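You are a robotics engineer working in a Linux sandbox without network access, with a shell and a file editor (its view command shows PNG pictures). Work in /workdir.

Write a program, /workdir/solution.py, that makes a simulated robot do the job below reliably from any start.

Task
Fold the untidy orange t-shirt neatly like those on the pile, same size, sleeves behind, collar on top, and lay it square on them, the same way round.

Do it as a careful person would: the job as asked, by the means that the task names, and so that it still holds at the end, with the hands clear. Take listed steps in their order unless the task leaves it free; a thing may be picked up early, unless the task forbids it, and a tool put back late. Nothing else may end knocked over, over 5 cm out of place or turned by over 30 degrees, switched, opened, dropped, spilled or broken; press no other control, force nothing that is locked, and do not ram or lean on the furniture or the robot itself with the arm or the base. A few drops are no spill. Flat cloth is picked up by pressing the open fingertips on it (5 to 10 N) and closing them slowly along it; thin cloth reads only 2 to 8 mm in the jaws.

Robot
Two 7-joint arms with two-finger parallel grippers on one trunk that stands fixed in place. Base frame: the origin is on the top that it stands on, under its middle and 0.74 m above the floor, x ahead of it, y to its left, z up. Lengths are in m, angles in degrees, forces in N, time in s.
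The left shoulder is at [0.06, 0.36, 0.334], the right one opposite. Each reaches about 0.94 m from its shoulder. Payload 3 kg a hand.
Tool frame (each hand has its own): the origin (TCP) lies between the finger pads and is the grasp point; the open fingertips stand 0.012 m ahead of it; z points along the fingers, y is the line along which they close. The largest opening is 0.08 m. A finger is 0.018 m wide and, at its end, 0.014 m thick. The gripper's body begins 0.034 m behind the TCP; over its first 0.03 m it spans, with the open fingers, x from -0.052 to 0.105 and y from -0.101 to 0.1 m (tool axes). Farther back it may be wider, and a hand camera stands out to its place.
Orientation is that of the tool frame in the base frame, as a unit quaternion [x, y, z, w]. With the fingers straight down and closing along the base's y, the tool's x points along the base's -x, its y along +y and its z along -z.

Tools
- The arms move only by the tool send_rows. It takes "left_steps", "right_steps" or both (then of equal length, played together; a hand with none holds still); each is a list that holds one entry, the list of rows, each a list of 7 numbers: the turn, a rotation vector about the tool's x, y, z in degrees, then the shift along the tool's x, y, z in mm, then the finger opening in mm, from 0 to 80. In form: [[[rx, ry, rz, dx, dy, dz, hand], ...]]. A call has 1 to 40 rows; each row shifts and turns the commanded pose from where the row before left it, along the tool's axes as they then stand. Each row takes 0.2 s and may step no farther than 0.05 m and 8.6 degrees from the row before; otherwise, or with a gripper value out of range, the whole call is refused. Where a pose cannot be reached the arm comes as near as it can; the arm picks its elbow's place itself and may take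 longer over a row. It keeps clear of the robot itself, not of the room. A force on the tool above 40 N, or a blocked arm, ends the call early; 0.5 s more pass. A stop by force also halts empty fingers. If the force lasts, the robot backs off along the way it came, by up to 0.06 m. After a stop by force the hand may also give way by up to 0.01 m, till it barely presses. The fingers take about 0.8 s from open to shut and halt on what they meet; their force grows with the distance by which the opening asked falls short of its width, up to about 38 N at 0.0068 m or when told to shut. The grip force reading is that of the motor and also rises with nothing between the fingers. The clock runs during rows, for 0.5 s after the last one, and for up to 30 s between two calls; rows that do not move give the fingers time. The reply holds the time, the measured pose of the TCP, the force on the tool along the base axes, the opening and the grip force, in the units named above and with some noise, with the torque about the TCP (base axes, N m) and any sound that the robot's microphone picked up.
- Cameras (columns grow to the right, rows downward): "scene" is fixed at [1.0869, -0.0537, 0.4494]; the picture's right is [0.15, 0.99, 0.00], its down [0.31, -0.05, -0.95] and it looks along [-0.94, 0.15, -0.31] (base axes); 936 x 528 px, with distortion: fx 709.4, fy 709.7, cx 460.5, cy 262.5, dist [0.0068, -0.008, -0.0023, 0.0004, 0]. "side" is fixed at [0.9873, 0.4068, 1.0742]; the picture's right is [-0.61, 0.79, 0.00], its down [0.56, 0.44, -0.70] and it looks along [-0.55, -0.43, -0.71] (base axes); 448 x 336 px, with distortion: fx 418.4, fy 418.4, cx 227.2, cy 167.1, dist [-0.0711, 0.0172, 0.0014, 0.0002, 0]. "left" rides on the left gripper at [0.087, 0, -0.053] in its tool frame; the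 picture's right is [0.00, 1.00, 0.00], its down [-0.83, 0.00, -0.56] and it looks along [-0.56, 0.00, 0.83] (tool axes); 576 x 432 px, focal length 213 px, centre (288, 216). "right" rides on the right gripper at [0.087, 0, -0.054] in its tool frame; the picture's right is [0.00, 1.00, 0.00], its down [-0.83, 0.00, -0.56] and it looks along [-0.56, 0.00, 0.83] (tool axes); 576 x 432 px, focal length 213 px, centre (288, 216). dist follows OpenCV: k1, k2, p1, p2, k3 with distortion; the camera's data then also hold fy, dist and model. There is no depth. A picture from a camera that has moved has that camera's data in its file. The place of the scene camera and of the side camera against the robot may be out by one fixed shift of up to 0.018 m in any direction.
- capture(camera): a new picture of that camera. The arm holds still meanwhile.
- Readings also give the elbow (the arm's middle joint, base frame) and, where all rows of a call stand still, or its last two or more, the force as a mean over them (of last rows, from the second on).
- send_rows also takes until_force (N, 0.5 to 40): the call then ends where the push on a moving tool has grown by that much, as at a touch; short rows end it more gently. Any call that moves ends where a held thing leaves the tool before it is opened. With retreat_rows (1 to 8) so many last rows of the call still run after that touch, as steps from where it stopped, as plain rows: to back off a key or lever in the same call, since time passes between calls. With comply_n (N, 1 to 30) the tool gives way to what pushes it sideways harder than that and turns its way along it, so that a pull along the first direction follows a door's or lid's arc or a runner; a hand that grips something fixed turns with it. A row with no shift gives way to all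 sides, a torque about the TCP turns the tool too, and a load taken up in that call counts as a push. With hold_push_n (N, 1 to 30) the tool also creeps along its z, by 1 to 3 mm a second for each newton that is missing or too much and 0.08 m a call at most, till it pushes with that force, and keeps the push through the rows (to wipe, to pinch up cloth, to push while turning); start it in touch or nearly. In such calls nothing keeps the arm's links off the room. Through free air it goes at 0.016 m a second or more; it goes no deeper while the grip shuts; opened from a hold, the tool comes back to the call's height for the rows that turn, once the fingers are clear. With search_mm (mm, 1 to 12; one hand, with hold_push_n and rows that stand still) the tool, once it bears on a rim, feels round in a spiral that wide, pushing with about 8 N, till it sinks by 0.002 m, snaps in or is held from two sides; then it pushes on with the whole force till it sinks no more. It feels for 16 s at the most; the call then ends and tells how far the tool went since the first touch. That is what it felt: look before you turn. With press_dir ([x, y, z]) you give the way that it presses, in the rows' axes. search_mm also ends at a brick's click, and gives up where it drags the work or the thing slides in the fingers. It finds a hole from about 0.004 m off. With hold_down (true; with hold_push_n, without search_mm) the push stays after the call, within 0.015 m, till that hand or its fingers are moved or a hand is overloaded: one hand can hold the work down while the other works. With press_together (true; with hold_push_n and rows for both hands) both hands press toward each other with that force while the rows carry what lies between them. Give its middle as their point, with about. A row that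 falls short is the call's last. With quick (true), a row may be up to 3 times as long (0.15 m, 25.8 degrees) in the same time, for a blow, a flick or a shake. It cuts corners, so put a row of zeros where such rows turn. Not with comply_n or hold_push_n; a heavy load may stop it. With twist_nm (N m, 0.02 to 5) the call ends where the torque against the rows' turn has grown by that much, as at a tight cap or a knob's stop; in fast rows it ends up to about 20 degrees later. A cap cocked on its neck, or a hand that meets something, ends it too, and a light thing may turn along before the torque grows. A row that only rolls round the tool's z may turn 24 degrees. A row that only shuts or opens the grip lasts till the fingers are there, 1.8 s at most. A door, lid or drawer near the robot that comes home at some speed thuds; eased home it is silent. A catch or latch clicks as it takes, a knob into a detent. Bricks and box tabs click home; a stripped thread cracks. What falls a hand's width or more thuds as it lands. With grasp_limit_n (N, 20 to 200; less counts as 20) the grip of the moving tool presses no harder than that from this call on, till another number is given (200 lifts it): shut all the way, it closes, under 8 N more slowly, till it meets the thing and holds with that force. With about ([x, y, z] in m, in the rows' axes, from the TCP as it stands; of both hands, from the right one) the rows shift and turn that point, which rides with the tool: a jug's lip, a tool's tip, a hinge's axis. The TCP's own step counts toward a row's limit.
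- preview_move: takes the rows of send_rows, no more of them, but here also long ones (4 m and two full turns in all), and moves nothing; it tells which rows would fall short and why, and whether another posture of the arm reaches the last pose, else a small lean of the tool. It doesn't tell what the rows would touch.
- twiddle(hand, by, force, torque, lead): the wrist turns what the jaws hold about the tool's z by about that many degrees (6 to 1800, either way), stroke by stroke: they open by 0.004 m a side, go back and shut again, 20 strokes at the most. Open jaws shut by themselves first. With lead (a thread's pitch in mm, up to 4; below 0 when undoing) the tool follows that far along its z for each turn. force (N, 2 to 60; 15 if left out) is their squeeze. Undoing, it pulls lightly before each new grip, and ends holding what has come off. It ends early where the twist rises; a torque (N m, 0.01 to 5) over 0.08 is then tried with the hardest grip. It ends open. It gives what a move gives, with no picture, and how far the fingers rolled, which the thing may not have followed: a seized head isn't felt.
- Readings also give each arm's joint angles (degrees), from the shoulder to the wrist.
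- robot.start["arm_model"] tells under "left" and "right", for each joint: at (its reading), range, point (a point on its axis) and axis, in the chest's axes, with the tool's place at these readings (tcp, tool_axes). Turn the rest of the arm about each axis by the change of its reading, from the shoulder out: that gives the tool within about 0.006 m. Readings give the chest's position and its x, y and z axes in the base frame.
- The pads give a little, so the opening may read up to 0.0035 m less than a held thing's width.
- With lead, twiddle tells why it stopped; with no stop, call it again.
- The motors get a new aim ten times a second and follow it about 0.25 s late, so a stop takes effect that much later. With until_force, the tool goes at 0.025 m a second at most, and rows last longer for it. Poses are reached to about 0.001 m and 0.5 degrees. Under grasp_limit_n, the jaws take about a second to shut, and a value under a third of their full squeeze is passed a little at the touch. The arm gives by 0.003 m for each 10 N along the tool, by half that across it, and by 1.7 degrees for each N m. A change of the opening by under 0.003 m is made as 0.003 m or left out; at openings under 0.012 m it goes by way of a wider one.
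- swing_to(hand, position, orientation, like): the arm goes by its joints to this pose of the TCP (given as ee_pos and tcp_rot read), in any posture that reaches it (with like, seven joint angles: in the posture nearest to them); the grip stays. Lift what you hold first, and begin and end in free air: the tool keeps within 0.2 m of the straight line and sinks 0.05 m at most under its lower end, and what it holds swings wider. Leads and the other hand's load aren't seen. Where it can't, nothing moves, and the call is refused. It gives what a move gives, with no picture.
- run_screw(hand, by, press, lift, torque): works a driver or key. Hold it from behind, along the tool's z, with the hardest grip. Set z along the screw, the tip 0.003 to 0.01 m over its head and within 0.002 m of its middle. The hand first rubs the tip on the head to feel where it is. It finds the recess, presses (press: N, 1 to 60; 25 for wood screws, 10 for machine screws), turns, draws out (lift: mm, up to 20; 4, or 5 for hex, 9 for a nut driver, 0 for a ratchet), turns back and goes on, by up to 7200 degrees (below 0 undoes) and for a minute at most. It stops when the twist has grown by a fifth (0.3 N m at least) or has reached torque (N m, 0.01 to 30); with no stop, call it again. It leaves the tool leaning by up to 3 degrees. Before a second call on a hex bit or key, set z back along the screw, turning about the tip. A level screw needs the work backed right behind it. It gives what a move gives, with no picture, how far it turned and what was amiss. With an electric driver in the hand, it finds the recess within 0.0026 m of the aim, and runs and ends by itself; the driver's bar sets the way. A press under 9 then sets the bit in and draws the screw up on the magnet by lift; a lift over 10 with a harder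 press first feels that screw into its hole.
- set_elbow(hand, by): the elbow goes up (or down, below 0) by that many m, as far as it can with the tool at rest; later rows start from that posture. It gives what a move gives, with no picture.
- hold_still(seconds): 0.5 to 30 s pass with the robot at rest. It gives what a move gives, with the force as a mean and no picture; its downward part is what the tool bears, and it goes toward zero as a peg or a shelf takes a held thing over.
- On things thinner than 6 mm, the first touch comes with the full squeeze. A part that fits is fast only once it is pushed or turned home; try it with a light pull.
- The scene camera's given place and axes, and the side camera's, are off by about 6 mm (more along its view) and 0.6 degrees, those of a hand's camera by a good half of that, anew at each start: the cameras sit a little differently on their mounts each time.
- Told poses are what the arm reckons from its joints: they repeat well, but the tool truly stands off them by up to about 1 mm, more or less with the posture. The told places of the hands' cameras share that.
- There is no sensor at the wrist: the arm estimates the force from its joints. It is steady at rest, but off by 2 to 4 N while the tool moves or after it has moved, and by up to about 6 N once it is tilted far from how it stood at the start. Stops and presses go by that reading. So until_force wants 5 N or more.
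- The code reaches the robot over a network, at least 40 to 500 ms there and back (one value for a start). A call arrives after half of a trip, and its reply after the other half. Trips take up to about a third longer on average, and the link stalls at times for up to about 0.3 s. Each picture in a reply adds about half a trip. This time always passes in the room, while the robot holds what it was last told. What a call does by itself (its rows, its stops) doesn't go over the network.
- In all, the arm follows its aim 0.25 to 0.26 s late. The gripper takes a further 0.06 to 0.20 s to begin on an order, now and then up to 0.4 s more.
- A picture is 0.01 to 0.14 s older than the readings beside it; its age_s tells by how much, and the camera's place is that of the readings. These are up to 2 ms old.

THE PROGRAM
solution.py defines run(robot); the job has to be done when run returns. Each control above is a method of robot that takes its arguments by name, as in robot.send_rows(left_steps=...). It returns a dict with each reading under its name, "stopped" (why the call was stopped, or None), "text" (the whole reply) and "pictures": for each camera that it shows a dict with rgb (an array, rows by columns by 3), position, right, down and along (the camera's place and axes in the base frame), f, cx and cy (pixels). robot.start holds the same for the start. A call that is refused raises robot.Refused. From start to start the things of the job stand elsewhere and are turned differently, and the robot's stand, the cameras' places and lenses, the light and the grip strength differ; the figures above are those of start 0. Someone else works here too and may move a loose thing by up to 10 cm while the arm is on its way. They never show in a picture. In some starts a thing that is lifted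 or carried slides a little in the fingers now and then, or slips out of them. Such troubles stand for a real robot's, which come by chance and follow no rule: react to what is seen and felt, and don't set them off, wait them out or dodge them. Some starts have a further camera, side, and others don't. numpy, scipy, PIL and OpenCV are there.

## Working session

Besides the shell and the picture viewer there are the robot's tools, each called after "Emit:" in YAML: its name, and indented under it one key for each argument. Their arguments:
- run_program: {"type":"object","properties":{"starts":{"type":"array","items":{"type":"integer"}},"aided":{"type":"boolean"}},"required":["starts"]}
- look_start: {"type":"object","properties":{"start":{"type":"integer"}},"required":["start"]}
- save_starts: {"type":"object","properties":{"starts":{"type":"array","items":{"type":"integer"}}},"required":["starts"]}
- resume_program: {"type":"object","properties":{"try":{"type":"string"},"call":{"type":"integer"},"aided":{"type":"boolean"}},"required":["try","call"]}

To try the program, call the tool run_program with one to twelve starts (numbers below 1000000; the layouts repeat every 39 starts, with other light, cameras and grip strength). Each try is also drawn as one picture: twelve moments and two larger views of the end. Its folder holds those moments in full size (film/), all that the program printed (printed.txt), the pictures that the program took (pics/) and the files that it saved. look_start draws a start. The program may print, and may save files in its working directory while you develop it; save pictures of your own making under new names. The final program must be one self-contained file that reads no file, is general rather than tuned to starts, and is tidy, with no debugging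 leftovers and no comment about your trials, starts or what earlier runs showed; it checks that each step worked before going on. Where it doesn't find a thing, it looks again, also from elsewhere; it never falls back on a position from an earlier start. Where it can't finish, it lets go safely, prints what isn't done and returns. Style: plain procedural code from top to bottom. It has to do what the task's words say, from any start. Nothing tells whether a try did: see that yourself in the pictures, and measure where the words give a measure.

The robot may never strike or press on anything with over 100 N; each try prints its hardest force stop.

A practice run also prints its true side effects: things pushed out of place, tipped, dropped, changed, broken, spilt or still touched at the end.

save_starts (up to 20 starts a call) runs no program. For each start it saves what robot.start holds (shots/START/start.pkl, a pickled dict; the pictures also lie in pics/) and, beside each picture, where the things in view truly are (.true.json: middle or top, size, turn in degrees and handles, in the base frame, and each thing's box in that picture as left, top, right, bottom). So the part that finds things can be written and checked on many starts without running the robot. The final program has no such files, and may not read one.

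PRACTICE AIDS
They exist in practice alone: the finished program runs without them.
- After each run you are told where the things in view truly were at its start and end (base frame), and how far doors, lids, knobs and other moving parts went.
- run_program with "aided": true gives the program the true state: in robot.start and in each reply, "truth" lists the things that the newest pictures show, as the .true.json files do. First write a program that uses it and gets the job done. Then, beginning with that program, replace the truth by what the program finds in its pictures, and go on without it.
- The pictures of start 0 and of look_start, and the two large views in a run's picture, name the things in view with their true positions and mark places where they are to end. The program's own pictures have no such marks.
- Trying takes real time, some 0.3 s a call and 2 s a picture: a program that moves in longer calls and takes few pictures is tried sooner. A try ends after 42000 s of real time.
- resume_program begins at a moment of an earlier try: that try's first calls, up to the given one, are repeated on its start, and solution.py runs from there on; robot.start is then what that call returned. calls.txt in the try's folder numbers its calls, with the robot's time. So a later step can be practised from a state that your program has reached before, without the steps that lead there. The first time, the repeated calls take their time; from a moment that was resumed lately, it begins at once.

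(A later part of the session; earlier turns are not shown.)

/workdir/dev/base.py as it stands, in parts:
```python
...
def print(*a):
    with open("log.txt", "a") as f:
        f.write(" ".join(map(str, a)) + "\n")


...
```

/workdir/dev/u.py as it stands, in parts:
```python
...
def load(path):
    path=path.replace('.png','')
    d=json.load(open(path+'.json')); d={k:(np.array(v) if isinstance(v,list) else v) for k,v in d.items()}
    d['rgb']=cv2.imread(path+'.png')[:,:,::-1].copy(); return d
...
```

View /workdir/v/a.png

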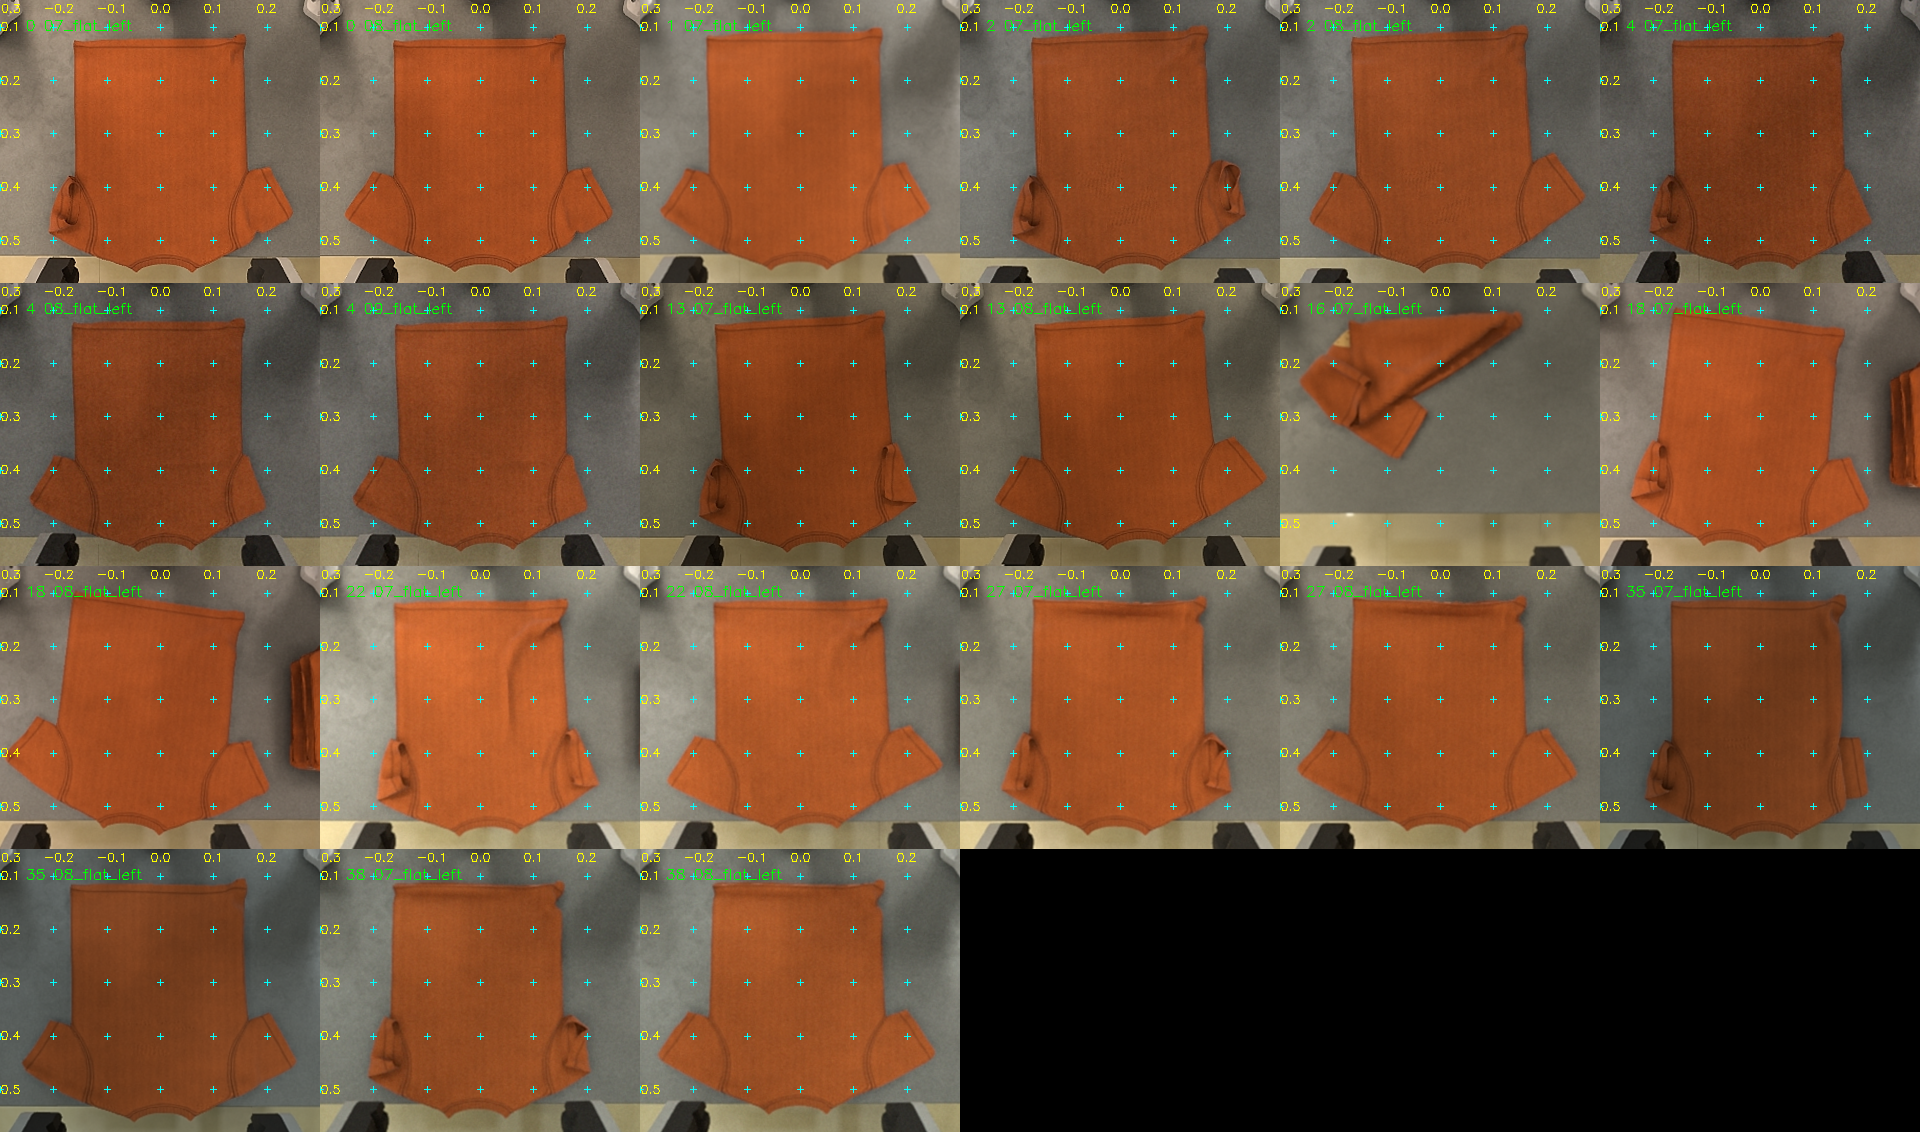

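View /workdir/v/b.png

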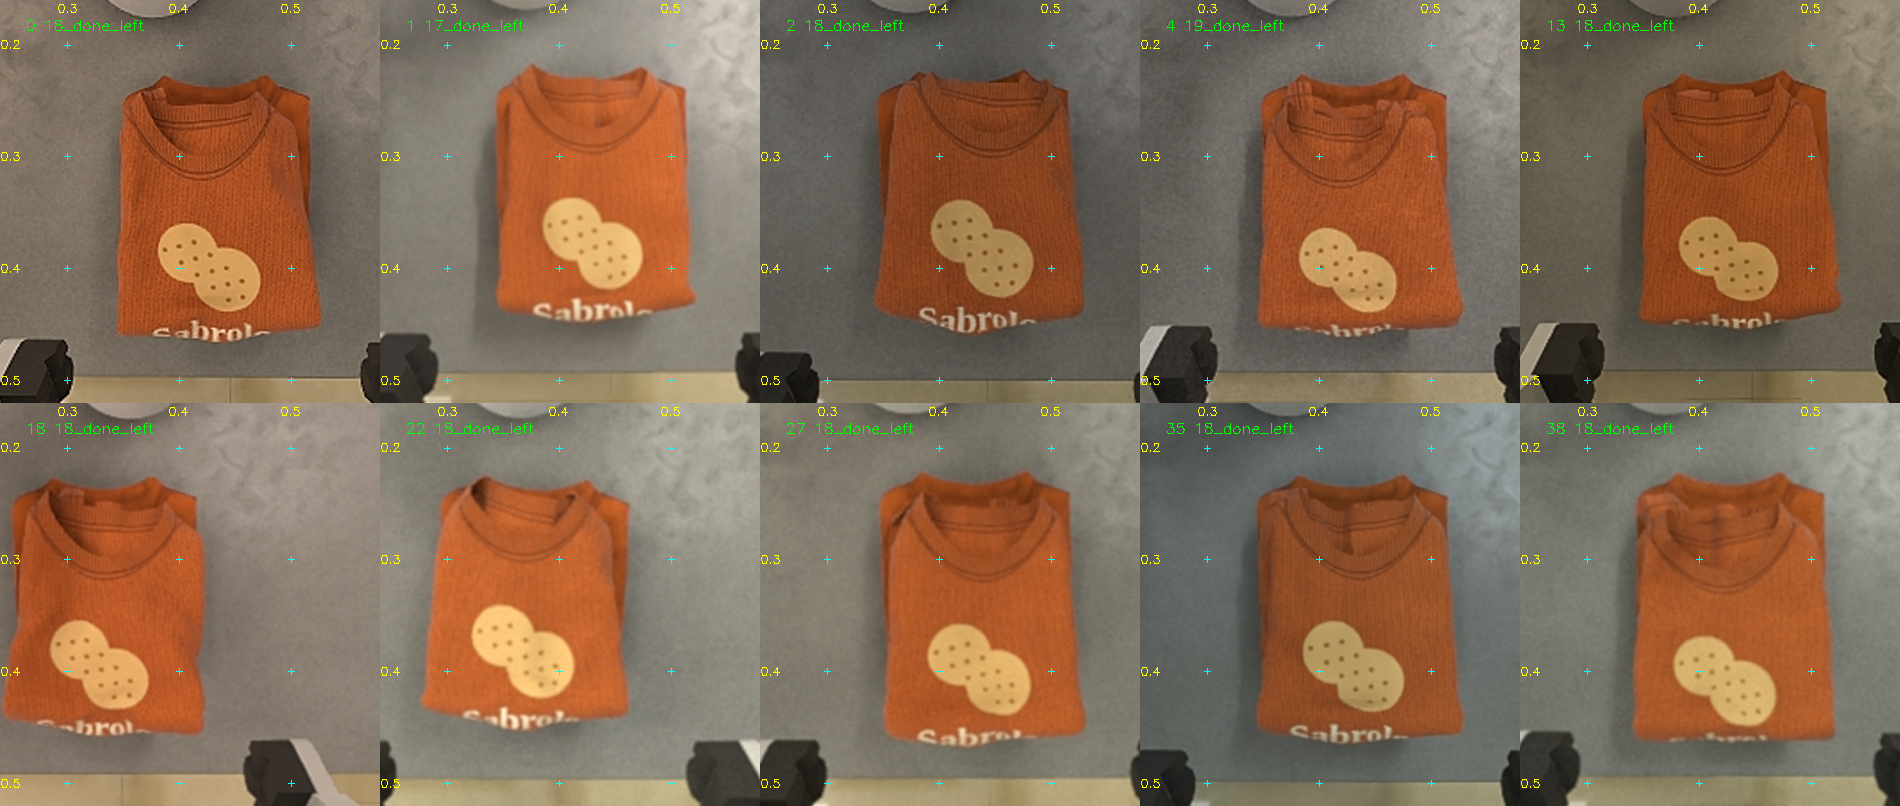

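```bash
cd /workdir; for d in runs/013_*; do echo "${d#*start} $(grep -A2 '^# shut' $d/log.txt | grep -oE '^ +[lr] | w 0\.[0-9]*' | tr -d '\n' | sed 's/  */ /g; s/w 0.00//g') | $(grep overlap $d/log.txt | cut -c9-12 | tr '\n' ' ')"; done; grep preview runs/013_start21/log.txt | cut -c1-250; grep -A2 -m3 -E "^# (down|shut|laid)" runs/013_start16/log.txt | cut -c1-150; python3 - <<'EOF'
import json,glob
for f in sorted(glob.glob('/workdir/runs/013_start22/s*.json')):
    t=[x for x in json.load(open(f))['truth'] or [] if 'folded' in x['name']]
    if t: t=max(t,key=lambda x:x['centre'][2]); print(f[-24:-5],t['centre'],t['yaw'])
EOF
python3 dev/s.py 013 0,1,2,27 '(above_scene|front|inner|done_scene)' 4 460
```

```text
0  r 64 l 26 r 26 l 26 l 26 r 23 l 29 r 32 l 87 | 0.80 0.96 0.89 0.87 0.95 
1  r 55 l 26 r 2 l 22 l 22 r 31 l 29 r 42 l 81 | 0.91 0.94 0.90 0.95 0.93 
13  r 36 l 3 r 23 l 26 l 2 r 23 l 4 r 5 l 83 | 0.87 0.95 0.89 0.92 0.93 
16  r 37 l 3 | 0.87 
18  r 47 l 29 r 2 l 23 l 18 r 3 l 32 r 36 l 81 | 0.89 0.97 0.87 0.89 0.90 
2  r 37 l 3 r 2 l 22 l 2 r 25 l 35 r 37 l 77 | 0.89 0.95 0.90 0.92 0.97 
21  | 
22  r 46 l 28 r 19 l 31 l 17 r 37 l 29 r 35 l 7 | 0.88 0.98 0.85 0.96 0.95 
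27  r 59 l 29 r 22 l 37 l 22 r 24 l 33 r 44 l 84 | 0.88 0.94 0.93 0.88 0.92 
35  r 61 l 3 r 24 l 5 l 5 r 33 l 34 r 37 l 97 | 0.89 0.97 0.92 0.92 0.97 
38  r 29 l 29 r 22 l 33 l 21 r 32 l 36 r 45 l w 0.01 | 0.89 0.97 0.93 0.93 0.95 
4  r 39 l 31 r 31 l 23 l 74 r 31 l 27 r 39 l 86 | 0.88 0.97 0.94 0.94 0.87 
preview left hand would fall short: row 8, 9, 10, 11 (row 8: the arm would meet the robot's body; short by 0.004 m and 0.0 degrees; no clear posture reaches the last pose from here; it does with the tool turned by [13.0, 7.0, 0.0] degrees about the b
preview left hand would fall short: row 8, 9, 10, 11 (row 8: the arm would meet the robot's body; short by 0.004 m and 0.0 degrees; no clear posture reaches the last pose from here; it does with the tool turned by [6.0, 11.0, 8.0] degrees about the b
preview right hand would fall short: row 8 (row 8: the arm would meet the other arm; short by 0.003 m and 0.0 degrees; another posture of the arm reaches the last pose)
preview left hand would fall short: row 8, 10, 11 (row 8: the arm would meet the robot's body; short by 0.024 m and 2.0 degrees; no clear posture reaches the last pose from here; it does with the tool turned by [3.0, 12.0, 8.0] degrees about the base
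preview left hand would fall short: row 8 (row 8: the arm would meet the robot's body; short by 0.024 m and 2.0 degrees; another posture of the arm reaches the last pose)
preview left hand would fall short: row 8, 9 (row 8: the arm would meet the robot's body; short by 0.024 m and 3.0 degrees; another posture of the arm reaches the last pose)
preview left hand would fall short: row 8 (row 8: the arm would meet the robot's body; short by 0.034 m and 4.0 degrees; another posture of the arm reaches the last pose)
preview left hand would fall short: row 8 (row 8: the arm would meet the robot's body; short by 0.024 m and 3.0 degrees; another posture of the arm reaches the last pose)
preview left hand would fall short: row 8 (row 8: the arm would meet the robot's body; short by 0.034 m and 5.0 degrees; another posture of the arm reaches the last pose)
# down t=21.9 real=104 
    r [0.2222, 0.0112, 0.0165] e [0.4, 0.9, 2.5] F [-1.6, -2.7, 5.8] w 0.0336 0.1 [58, 22, 4, 152, -16, 6, -9]
    l [0.2366, 0.3028, 0.0173] e [0.6, -0.1, 0.5] F [1.3, 1.5, 1.2] w 0.04 0.0 [-2, 16, 27, 167, -55, 43, 9]
# shut t=24.2 real=200 
    r [0.2224, 0.0117, 0.0172] e [0.6, 1.4, 3.2] F [0.1, 0.0, 4.5] w 0.0037 39.3 [58, 22, 4, 152, -16, 6, -9]
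    l [0.2365, 0.3028, 0.0173] e [0.5, -0.1, 0.5] F [1.5, 1.2, 1.4] w 0.003 38.9 [-2, 16, 27, 167, -55, 43, 9]
# laid t=35.2 real=619 
    l [0.1447, 0.1466, 0.0252] e [-0.3, 0.1, 1.2] F [2.9, 0.9, 0.6] w 0.0029 38.7 [21, 12, 39, 171, 13, 20, -43]
    r [0.1443, -0.1453, 0.0244] e [-0.7, 1.2, 0.4] F [-0.1, 0.9, 1.5] w 0.0036 38.4 [43, 10, 22, 170, 27, 21, -52]
t22/s01_survey_left [0.323, 0.382, 0.052] 90.0
t22/s02_survey_left [0.323, 0.382, 0.052] 90.0
t22/s03_survey_left [0.323, 0.382, 0.052] 90.0
t22/s04_survey_left [0.323, 0.382, 0.052] 90.0
t22/s06_untidy_left [0.323, 0.382, 0.052] 90.0
2/s11_sideleft_left [0.323, 0.382, 0.052] 90.0
rt22/s13_halve_left [0.325, 0.374, 0.052] 87.0
art22/s14_pile_left [0.325, 0.374, 0.052] 87.0
art22/s16_last_left [0.325, 0.374, 0.052] 87.0
t22/s17_above_scene [0.325, 0.374, 0.052] 87.0
art22/s18_done_left [0.325, 0.374, 0.052] 87.0
rt22/s19_done_scene [0.325, 0.374, 0.052] 87.0
rt22/s20_inner_left [0.325, 0.374, 0.052] 87.0
12
```

View /workdir/v/a.png

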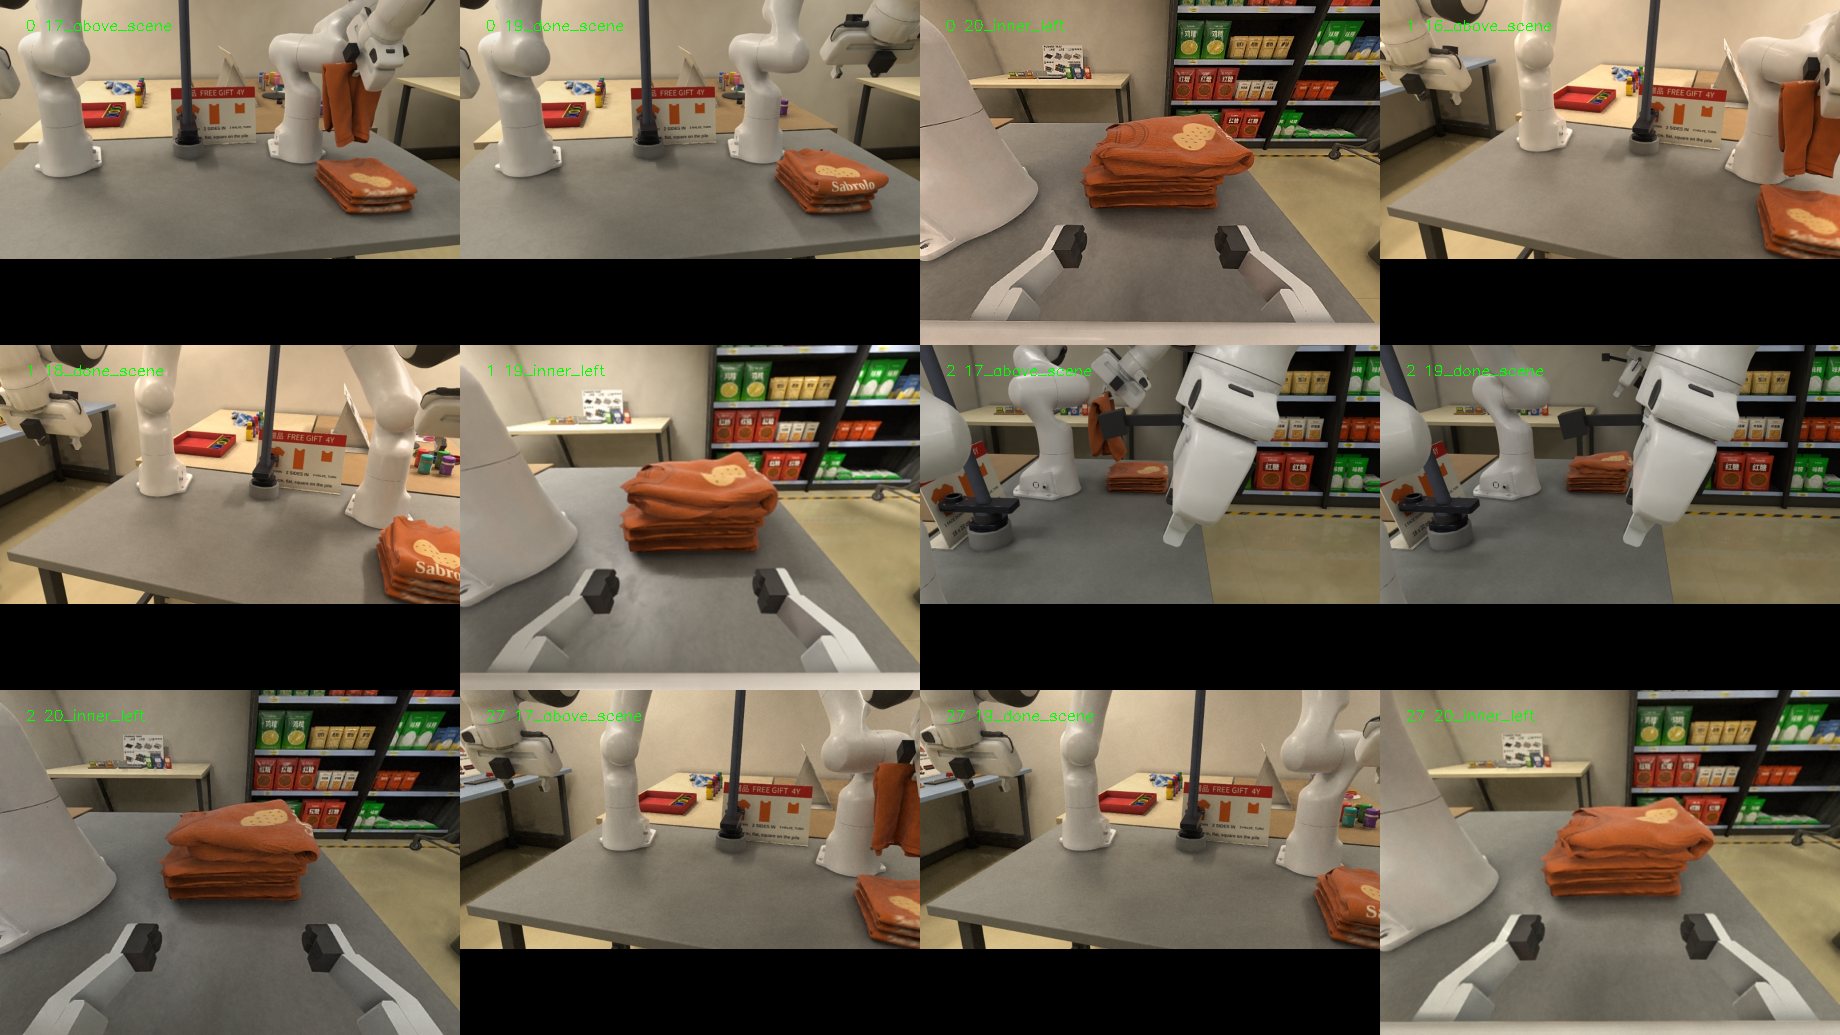

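View /workdir/runs/013_start16/film.png

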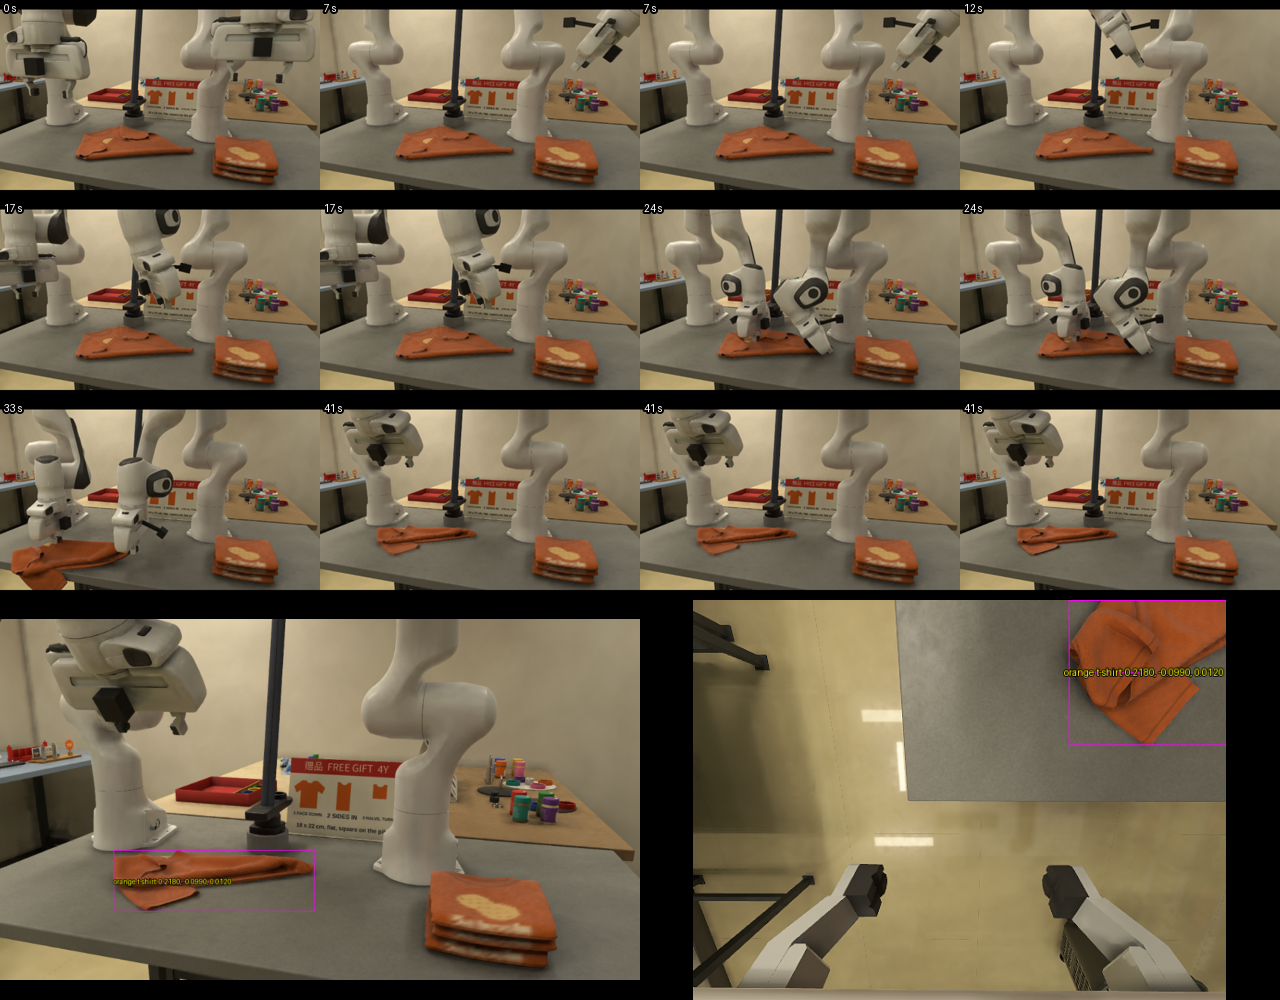

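```bash
cd /workdir; ls; ls dev runs keep; wc -l dev/*.py; cat dev/build.sh
```

```text
__pycache__
dev
keep
pics
runs
shots
solution.py
start0
v
dev:
base.py
build.sh
core.py
dbg.py
dbg2.py
fake.py
k.py
main.py
p1.py
p2.py
p3.py
p4.py
s.py
sh.py
t1.py
t2.py
t3.py
t4.py
t5.py
top.py
u.py
var.py

keep:
007_start0
007_start1
007_start10
007_start11
007_start12
007_start14
007_start15
007_start17
007_start22
007_start28
007_start34
007_start4
010_start0
010_start1
010_start13
010_start16
010_start2
010_start21
010_start22
010_start27
010_start30
010_start35
010_start38
010_start4
011_start13
011_start18
011_start19
011_start21
011_start24
011_start28
011_start3
011_start33
011_start5
011_start6
011_start8
011_start9
013_start0
013_start1
013_start13
013_start16
013_start18
013_start2
013_start21
013_start22
013_start27
013_start35
013_start38
013_start4
sol_013.py

runs:
003_start0
004_start0
005_start0
005_start1
005_start2
005_start3
005_start4
005_start7
006_start0
006_start1
006_start10
006_start11
006_start12
006_start14
006_start15
006_start18
006_start22
006_start28
006_start34
006_start4
007_start0
007_start1
007_start10
007_start11
007_start12
007_start14
007_start15
007_start17
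007_start22
007_start28
007_start34
007_start4
008_start0
008_start1
008_start13
008_start16
008_start18
008_start2
008_start21
008_start35
009_start0
009_start1
009_start16
009_start18
009_start2
009_start21
009_start27
009_start35
010_start0
010_start1
010_start13
010_start16
010_start2
010_start21
010_start22
010_start27
010_start30
010_start35
010_start38
010_start4
011_start13
011_start18
011_start19
011_start21
011_start24
011_start28
011_start3
011_start33
011_start5
011_start6
011_start8
011_start9
012_start0
012_start13
012_start16
012_start18
012_start21
012_start22
012_start35
012_start9
013_start0
013_start1
013_start13
013_start16
013_start18
013_start2
013_start21
013_start22
013_start27
013_start35
013_start38
013_start4
  186 dev/base.py
  112 dev/core.py
   47 dev/dbg.py
   46 dev/dbg2.py
   26 dev/fake.py
   19 dev/k.py
  653 dev/main.py
   64 dev/p1.py
  140 dev/p2.py
  251 dev/p3.py
   17 dev/p4.py
   22 dev/s.py
   18 dev/sh.py
   62 dev/t1.py
   26 dev/t2.py
   14 dev/t3.py
   11 dev/t4.py
   13 dev/t5.py
   12 dev/top.py
   28 dev/u.py
   11 dev/var.py
 1778 total
#!/bin/bash
# build.sh [AIR]: debug build
cd /workdir; cat dev/main.py dev/dbg.py dev/dbg2.py dev/var.py > solution.py
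[ -n "$1" ] && sed -i "s/^AIR = 0.0/AIR = $1/" solution.py
python3 -m py_compile solution.py
```

```bash
cd /workdir; sed -n 1,420p dev/main.py
```

```text
"""Folds the untidy orange t-shirt like those on the pile and lays it on them.

The shirt is hung by its hem and drawn face down over the table's edge, its sleeves are stroked out,
both sides are folded in, the hem is folded to the collar, and the packet is turned over onto the pile.
Places on the shirt are given as s, from the hem toward the collar, and t, to the left of its middle.
"""
import cv2
import numpy as np
from scipy.optimize import least_squares
from scipy.spatial.transform import Rotation as Rot

SIDE = {"left": 1, "right": -1}
ROOM = 0.229                      # least distance from shoulder to wrist that the elbow allows with ease
CAMERA = [0.087, 0, -0.053]       # a hand's camera in its tool frame
CORNER = np.array([0.0, -0.48])   # corner of the plan views
GRID = 0.001                      # their pixel
BODY, LENGTH, SPAN = 0.32, 0.44, 0.25   # the flat shirt's width, length and reach of a sleeve from its middle
HELD = 0.0012                     # jaws that read less than this are empty
state = {}


class Trouble(Exception):
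    """A step did not go as planned."""


# ---------------------------------------------------------------- geometry

def unit(v):
    return np.array(v, float) / np.linalg.norm(v)


def heading(v):
    return np.degrees(np.arctan2(v[1], v[0]))


def leftward(v):
    return np.array([-v[1], v[0]])


def at(frame, s, t):
    return frame[0] + s * frame[1] + t * leftward(frame[1])


def local(frame, points):
    return (points - frame[0]) @ frame[1], (points - frame[0]) @ leftward(frame[1])


def line(points, toward):
    """The straight line through the points, as a frame that points this way."""
    fit = cv2.fitLine(points.astype(np.float32), cv2.DIST_HUBER, 0.001, 1e-5, 1e-5).ravel().astype(float)
    return fit[2:], fit[:2] * np.sign(fit[:2] @ toward)


def area(outline):
    return cv2.contourArea((1000 * outline).astype(np.float32)) / 1e6


def centre(outline):
    m = cv2.moments((1000 * outline).astype(np.float32))
    return np.array([m["m10"], m["m01"]]) / m["m00"] / 1000


def hull(outline):
    corners = cv2.convexHull(outline.astype(np.float32))[:, 0].astype(float)
    return np.vstack([np.linspace(a, b, 1 + int(np.linalg.norm(b - a) / GRID), endpoint=False)
                      for a, b in zip(corners, np.roll(corners, -1, axis=0))])


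def oblong(outline, toward, straight):
    """Frame in the middle of an outline's near end, and its width; its sides run straight for that long."""
    fits = []
    for a in np.radians(heading(toward) + np.arange(-30, 30, 0.25)):
        frame = np.zeros(2), np.array([np.cos(a), np.sin(a)])
        s, t = local(frame, outline)
        band = t[(s > s.min() + 0.03) & (s < s.min() + straight)]
        sides = band[band < band.mean()], band[band > band.mean()]
        low, high = map(np.median, sides)
        end = s[(s < s.min() + 0.06) & (np.abs(t - (low + high) / 2) < 0.4 * (high - low))]
        if len(end):
            fits.append((sum(np.abs(v - np.median(v)).mean() for v in sides),
                         (at(frame, np.median(end), (low + high) / 2), frame[1]), high - low))
    if not fits:
        raise Trouble("the shirt has no straight sides")
    return min(fits, key=lambda fit: fit[0])[1:]


# ---------------------------------------------------------------- moving

def down(yaw=0.0, pitch=0.0, dx=0.0, dy=0.0):
    """Fingers down at this yaw, pitched about the closing line, the wrist leant toward +x and +y."""
    return (Rot.from_rotvec([-dy, dx, 0], degrees=True) * Rot.from_euler("z", yaw, degrees=True)
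            * Rot.from_quat([0, 1, 0, 0]) * Rot.from_euler("y", pitch, degrees=True))


def shoulder(hand):
    return np.array([0.06, 0.36 * SIDE[hand], 0.334])


def room(hand, p, r):
    """Distance from shoulder to wrist."""
    v = shoulder(hand) - p
    along = v @ r.apply([0, 0, 1])
    return np.hypot(np.sqrt(v @ v - along ** 2) - 0.088, along + 0.207)


def eased(hand, p, r):
    """The orientation, leant away from the shoulder as far as the elbow needs."""
    away = unit((p - shoulder(hand))[:2])
    for lean in np.arange(0, 50, 0.5):
        leant = Rot.from_rotvec([-lean * away[1], lean * away[0], 0], degrees=True) * r
        if room(hand, p, leant) >= ROOM - 0.008:
            break
    return leant


def tips(xy, height, r, opening):
    """The pose in which the lowest corner of the fingertips stands at this height."""
    y = opening / 2000 + 0.014
    drop = -r.apply([[a, b, 0.012] for a in (-0.009, 0.009) for b in (-y, y)])[:, 2].min()
    height += AIR  # DBG
    return np.array([*xy, height + drop]), r, opening


def raised(pose, by):
    return pose[0] + [0, 0, by], pose[1], pose[2]


def measured(hand):
    return np.array(state["reply"][hand + "_ee_pos"], float), Rot.from_quat(state["reply"][hand + "_tcp_rot"])


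def settle(*hands):
    """Takes the measured pose as the one that the next rows start from."""
    for h in hands:
        state["aim"][h] = (*measured(h), state["aim"][h][2])


def between(poses, goals, step, turn):
    """Evenly spaced poses, for all hands together, from poses up to goals."""
    turns = {h: (poses[h][1].inv() * g[1]).as_rotvec() for h, g in goals.items()}
    n = max(max(np.linalg.norm(g[0] - poses[h][0]) / step, np.degrees(np.linalg.norm(turns[h])) / turn)
            for h, g in goals.items())
    n = max(1, int(np.ceil(n - 1e-6)))
    return [{h: (poses[h][0] + k / n * (g[0] - poses[h][0]), poses[h][1] * Rot.from_rotvec(k / n * turns[h]), g[2])
             for h, g in goals.items()} for k in range(1, n + 1)]


def calls(step, ways):
    """The rows that take the hands through waypoints (place, orientation, opening); None keeps a value."""
    last = {h: state["aim"][h] for h in ways}
    poses = [last]
    for k in range(len(next(iter(ways.values())))):
        goals = {}
        for h, way in ways.items():
            p, r, opening = [old if new is None else new for old, new in zip(last[h], way[k])]
            goals[h] = np.array(p, float), r, opening
        for row in between(last, goals, step[k] if isinstance(step, list) else step, 8.0):
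            poses += between(poses[-1], {h: (p, eased(h, p, r), w) for h, (p, r, w) in row.items()}, 0.0495, 8.5)
        last = goals
    for first in range(0, len(poses) - 1, 40):
        part = poses[first:first + 41]
        yield part[-1], {h + "_steps": [[[*map(float, (a[h][1].inv() * b[h][1]).as_rotvec(degrees=True)),
                                          *map(float, 1000 * a[h][1].inv().apply(b[h][0] - a[h][0])), float(b[h][2])]
                                         for a, b in zip(part, part[1:])]] for h in ways}


def go(step=0.048, **ways):
    """Moves the named hands through their waypoints, by so many m a row."""
    for end, steps in calls(step, ways):
        reply = state["reply"] = state["robot"].send_rows(**steps)
        state["aim"].update(end)
        if reply["stopped"] or "out of reach" in reply["text"]:
            show("STOP")  # DBG
            settle(*ways)
            raise Trouble(reply["stopped"] or "a pose is out of reach")


def reachable(**ways):
    text = state["robot"].preview_move(**next(calls(0.048, ways))[1])["text"]
    if "fall short" in text: log("preview", text[:260])  # DBG
    return "fall short" not in text


def holding(*hands):
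    if AIR: return True  # DBG
    return all(state["reply"][h + "_width"] >= HELD for h in hands)


# ---------------------------------------------------------------- seeing

def capture():
    return snap("left", state.get("tag", ""))  # DBG
    return state["robot"].capture(camera="left")["pictures"]["left"]


def look(x, y, yaw=0.0, lean=0.0):
    """A picture from the left hand's camera, held high over this place, with the right hand out of its way."""
    r = down(yaw, 34, lean)
    go(left=[([x, y, 0.42] - r.apply(CAMERA), r, 80)], right=[([0.45, -0.40, 0.28], down(0, 20), 80)])
    return capture()


def lens(picture, mount):
    """Place and axes of the camera, with the error of its mount taken out."""
    axes = np.array([picture["right"], picture["down"], picture["along"]])
    return picture["position"] + mount[:3] @ axes, Rot.from_rotvec(mount[3:]).as_matrix() @ axes


def plan(picture, z):
    """The level plane at this height as seen straight from above; rows run along x and columns along y."""
    place, axes = lens(picture, state["mount"])
    x, y = np.meshgrid(CORNER[0] + GRID * np.arange(660), CORNER[1] + GRID * np.arange(1200), indexing="ij")
    rays = (np.stack([x, y, np.full_like(x, z)], -1) - place) @ axes.T
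    pixels = picture["f"] * rays[..., :2] / np.maximum(rays[..., 2:], 1e-3) + [picture["cx"] - 0.5, picture["cy"] - 0.5]
    view = cv2.remap(np.asarray(picture["rgb"]), pixels.astype(np.float32), None, cv2.INTER_LINEAR)
    return cv2.GaussianBlur(view.astype(np.float32), (0, 0), 1.2) + 2


def orange(view):
    r, g, b = cv2.split(view)
    rough = (g < 0.66 * r) & (b < 0.55 * r)
    core = cv2.erode(rough.astype(np.float32), np.ones((9, 9)))
    level = cv2.blur((r - g) * core, (61, 61)) / (cv2.blur(core, (61, 61)) + 1e-4)
    mask = (rough & (r - g > 0.55 * level)).astype(np.uint8)
    return cv2.morphologyEx(mask, cv2.MORPH_CLOSE, cv2.getStructuringElement(cv2.MORPH_ELLIPSE, (9, 9)))


def outlines(mask, least):
    """The outlines of a mask's patches over that area, largest first, in the base frame."""
    found = cv2.findContours(mask.astype(np.uint8), cv2.RETR_EXTERNAL, cv2.CHAIN_APPROX_NONE)[0]
    return sorted((c[:, 0, ::-1] * GRID + CORNER for c in found if cv2.contourArea(c) * GRID ** 2 > least),
                  key=area, reverse=True)


def filled(outline, view):
    points = np.round((outline - CORNER)[:, ::-1] / GRID).astype(np.int32)
    return cv2.fillPoly(np.zeros(view.shape[:2], np.uint8), [points], 1)


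def badge(view, outline, least):
    """The middle of the pale print on the chest, if that much of it shows inside the outline."""
    inside = cv2.erode(filled(outline, view), np.ones((7, 7))) > 0
    pale = view[..., 1] / view[..., 0]
    found = outlines(inside & (pale > np.median(pale[inside]) + 0.15), least)
    return centre(found[0]) if found else None


def pile_in(picture, z):
    """The outline of a shirt that lies folded and face up, and the middle of its print."""
    view = plan(picture, z)
    for outline in outlines(orange(view), 0.02):
        mark = badge(view, outline, 0.0025)
        if mark is not None:
            return outline, mark
    return None


def over_pile(z, *first):
    """Looks for the pile from one place after the other."""
    for x, y in (*first, (0.40, 0.42), (0.42, 0.55), (0.40, 0.22), (0.40, 0.0)):
        picture = look(x, y)
        if pile_in(picture, z):
            return picture
    raise Trouble("the pile is not in sight")


def measure_pile(picture, z):
    """The pile's frame, in the middle of its folded edge and pointing to the collar, and its measures."""
    outline, mark = pile_in(picture, z - 0.004)
    frame, width = oblong(hull(outline), centre(outline) - mark, 0.17)
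    length = local(frame, outline)[0].max()
    log("pile", frame[0], heading(frame[1]), "w", width, "l", length, "z", z, "mark", np.array(local(frame, mark)))  # DBG
    return {"frame": frame, "width": width, "length": length, "top": z, "mark": mark, "middle": at(frame, length / 2, 0)}


def table_edge(picture):
    """The x of the table's front edge, where the colour changes all across the view."""
    first, middle = round((0.42 - CORNER[0]) / GRID), round((picture["position"][1] - CORNER[1]) / GRID)
    view = plan(picture, 0)[first:first + 170, max(0, middle - 400):middle + 200]
    blue = np.percentile(view[..., 2] / view.sum(2), 75, axis=1)
    return 0.42 + GRID * (3 + np.argmax(np.abs(blue[6:] - blue[:-6])))


def see_shirt(z, x=0.40):
    """The outline of the shirt on the table, and whether a good part of its print shows."""
    for dx, dy in ((0, 0), (0.04, -0.05), (0, 0.12)):
        view = plan(look(x + dx, state["lane"] + dy), z)
        found = [c for c in outlines(orange(view), 0.025) if np.linalg.norm(centre(c) - state["pile"]["middle"]) > 0.17]
        if found:
            outline = min(found, key=lambda c: np.linalg.norm(centre(c) - [0.3, state["lane"]]))
            state["seen"] = outline, z
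            if AIR: return air_outline(outline)  # DBG
            return outline, badge(view, outline, 0.0006) is not None
    raise Trouble("the shirt is not in sight")


def still_there(xy):
    """Whether the cloth round this place lies as it did at the last look."""
    outline, z = state["seen"]
    view = plan(capture(), z)
    turn = np.linspace(0, 2 * np.pi, 40)
    near = filled(xy + 0.05 * np.c_[np.cos(turn), np.sin(turn)], view)
    was, now = filled(outline, view) & near, orange(view) & near
    log("overlap", float((was & now).sum() / max(1, (was | now).sum())))  # DBG
    if AIR: return True  # DBG
    return (was & now).sum() > 0.5 * (was | now).sum()


# ---------------------------------------------------------------- handling cloth

def let_go(hands, away=(0, 0), opening=28):
    """Opens the fingers a little and lifts them off the cloth."""
    ways = {h: [(None, None, opening)] + [(state["aim"][h][0] + [*away, z], None, None) for z in (0.015, 0.06)] for h in hands}
    go(step=0.015, **ways)


def pinch(choices, check, sweep=(0, 0), inward=(0, 0), least=HELD):
    """Pinches the cloth at the first choice of poses that the arms reach; tells whether all hands hold it.

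    The hands come down from the side of inward, and shift by sweep while they shut.
    """
    for grips in choices:
        ways = {h: [(g[0] + [*inward, 0.07], g[1], g[2]), raised(g, 0.022), raised(g, 0.005), g] for h, g in grips.items()}
        if reachable(**ways):
            break
    else:
        raise Trouble("the cloth is out of reach")
    go(**{h: way[:1] for h, way in ways.items()})
    if check and not still_there(grips["left"][0][:2]):
        return False
    go(step=0.03, **{h: way[1:2] for h, way in ways.items()})
    settle(*ways)
    try:
        go(step=[0.009, 0.0025], **{h: way[2:] for h, way in ways.items()})
        show("down", grips)  # DBG
        shut = {}
        for h, (p, _, opening) in grips.items():
            p = p + [0, 0, 0.0003 * max(0, state["reply"][h + "_ft_force"][2] - 9)]
            shares = (0.2, 0.4, 0.6, 0.8, 1, 1.2, 1.2) if np.any(sweep) else (1,)
            shut[h] = [(p + [*np.multiply(sweep, q - 0.2), 0], None, opening * max(0, 1 - q)) for q in shares]
        go(**shut)
        show("shut", grips)  # DBG
        if AIR: return True  # DBG
        if all(state["reply"][h + "_width"] >= least for h in grips):
            return True
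    except Trouble as trouble:
        print("Pinching again:", trouble)
    log("PINCH FAILED")  # DBG
    let_go(grips, inward)
    return False


def fold_over(ways):
    """Carries pinched cloth along these ways; if a hand loses it, the cloth is laid back where it was."""
    start = {h: state["aim"][h] for h in ways}
    try:
        go(**ways)
        show("over", ways)  # DBG
        if holding(*ways):
            return True
    except Trouble as trouble:
        print("Laying the cloth back:", trouble)
    log("FOLD FAILED")  # DBG
    reached = np.argmin([np.linalg.norm(pose[0] - measured("left")[0]) for pose in ways["left"]])
    go(**{h: way[:reached][::-1] + [raised(start[h], 0.004)] for h, way in ways.items()})
    return False


# ---------------------------------------------------------------- the steps

def survey():
    """Finds the pile and the table's edge. The pile's print, seen from four sides, also trues the camera."""
    state["tag"] = "survey"  # DBG
    for _ in range(3):
        first = over_pile(0.055)
        mark = pile_in(first, 0.055)[1]
        sights = []
        for picture in [first] + [look(mark[0] + dx, mark[1] + dy, yaw, lean) for dx, dy, yaw, lean in
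                                  ((0.02, -0.02, 70, 0), (0.14, -0.04, 0, 25), (0, -0.16, -80, 0))]:
            found = pile_in(picture, 0.055)
            if found:
                place, axes = lens(picture, state["mount"])
                sights.append((picture, unit(axes @ ([*found[1], 0.055] - place))))

        def misses(x):
            errors = [x[:3] / 0.004, x[3:6] / 0.006]
            for picture, ray in sights:
                place, axes = lens(picture, x[:6])
                errors.append(np.cross(ray @ axes, x[6:] - place) / 0.0005)
            return np.concatenate(errors)

        fit = least_squares(misses, [0] * 6 + [*mark, 0.055], x_scale=0.001)
        log("mount", fit.x, fit.cost, len(sights))  # DBG
        if len(sights) >= 3 and fit.cost < 30:
            state["mount"] = fit.x[:6]
            state["pile"] = measure_pile(first, fit.x[8])
            state["edge"] = table_edge(first)
            state["lane"] = min(0.0, state["pile"]["middle"][1] - 0.39)
            log("edge", state["edge"], "lane", state["lane"])  # DBG
            return
    raise Trouble("the pile could not be measured")


def hem_of_untidy(outline):
    """A frame along the hem, from the corner at the tip of the diagonal fold to the one that lies on the chest."""
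    tip = outline[np.argmax(np.linalg.norm(outline - centre(outline), axis=1))]
    inward = unit(centre(outline) - tip)
    far = np.linalg.norm(outline - tip, axis=1)
    sides = [(sign * local((tip, inward), outline)[1] > 0) & (far > 0.04) for sign in (1, -1)]
    sides.sort(key=lambda side: np.sum(np.abs(local(line(outline[side & (far < 0.17)], inward), outline)[1]) < 0.005))
    seam, fold = line(outline[sides[0] & (far < 0.17)], inward), line(outline[sides[1] & (far < 0.33)], inward)
    corner = at(fold, -local(seam, fold[0])[1] / (fold[1] @ leftward(seam[1])), 0)
    hem = leftward(seam[1]) * np.sign(leftward(seam[1]) @ fold[1])
    log("untidy", area(outline), corner, heading(2 * (hem @ fold[1]) * fold[1] - hem), float(seam[1] @ fold[1]))  # DBG
    if not 0.2 < seam[1] @ fold[1] < 0.75 or np.linalg.norm(corner - tip) > 0.04:
        raise Trouble("the corners of the hem can't be made out")
    return corner, 2 * (hem @ fold[1]) * fold[1] - hem


def spread():
```

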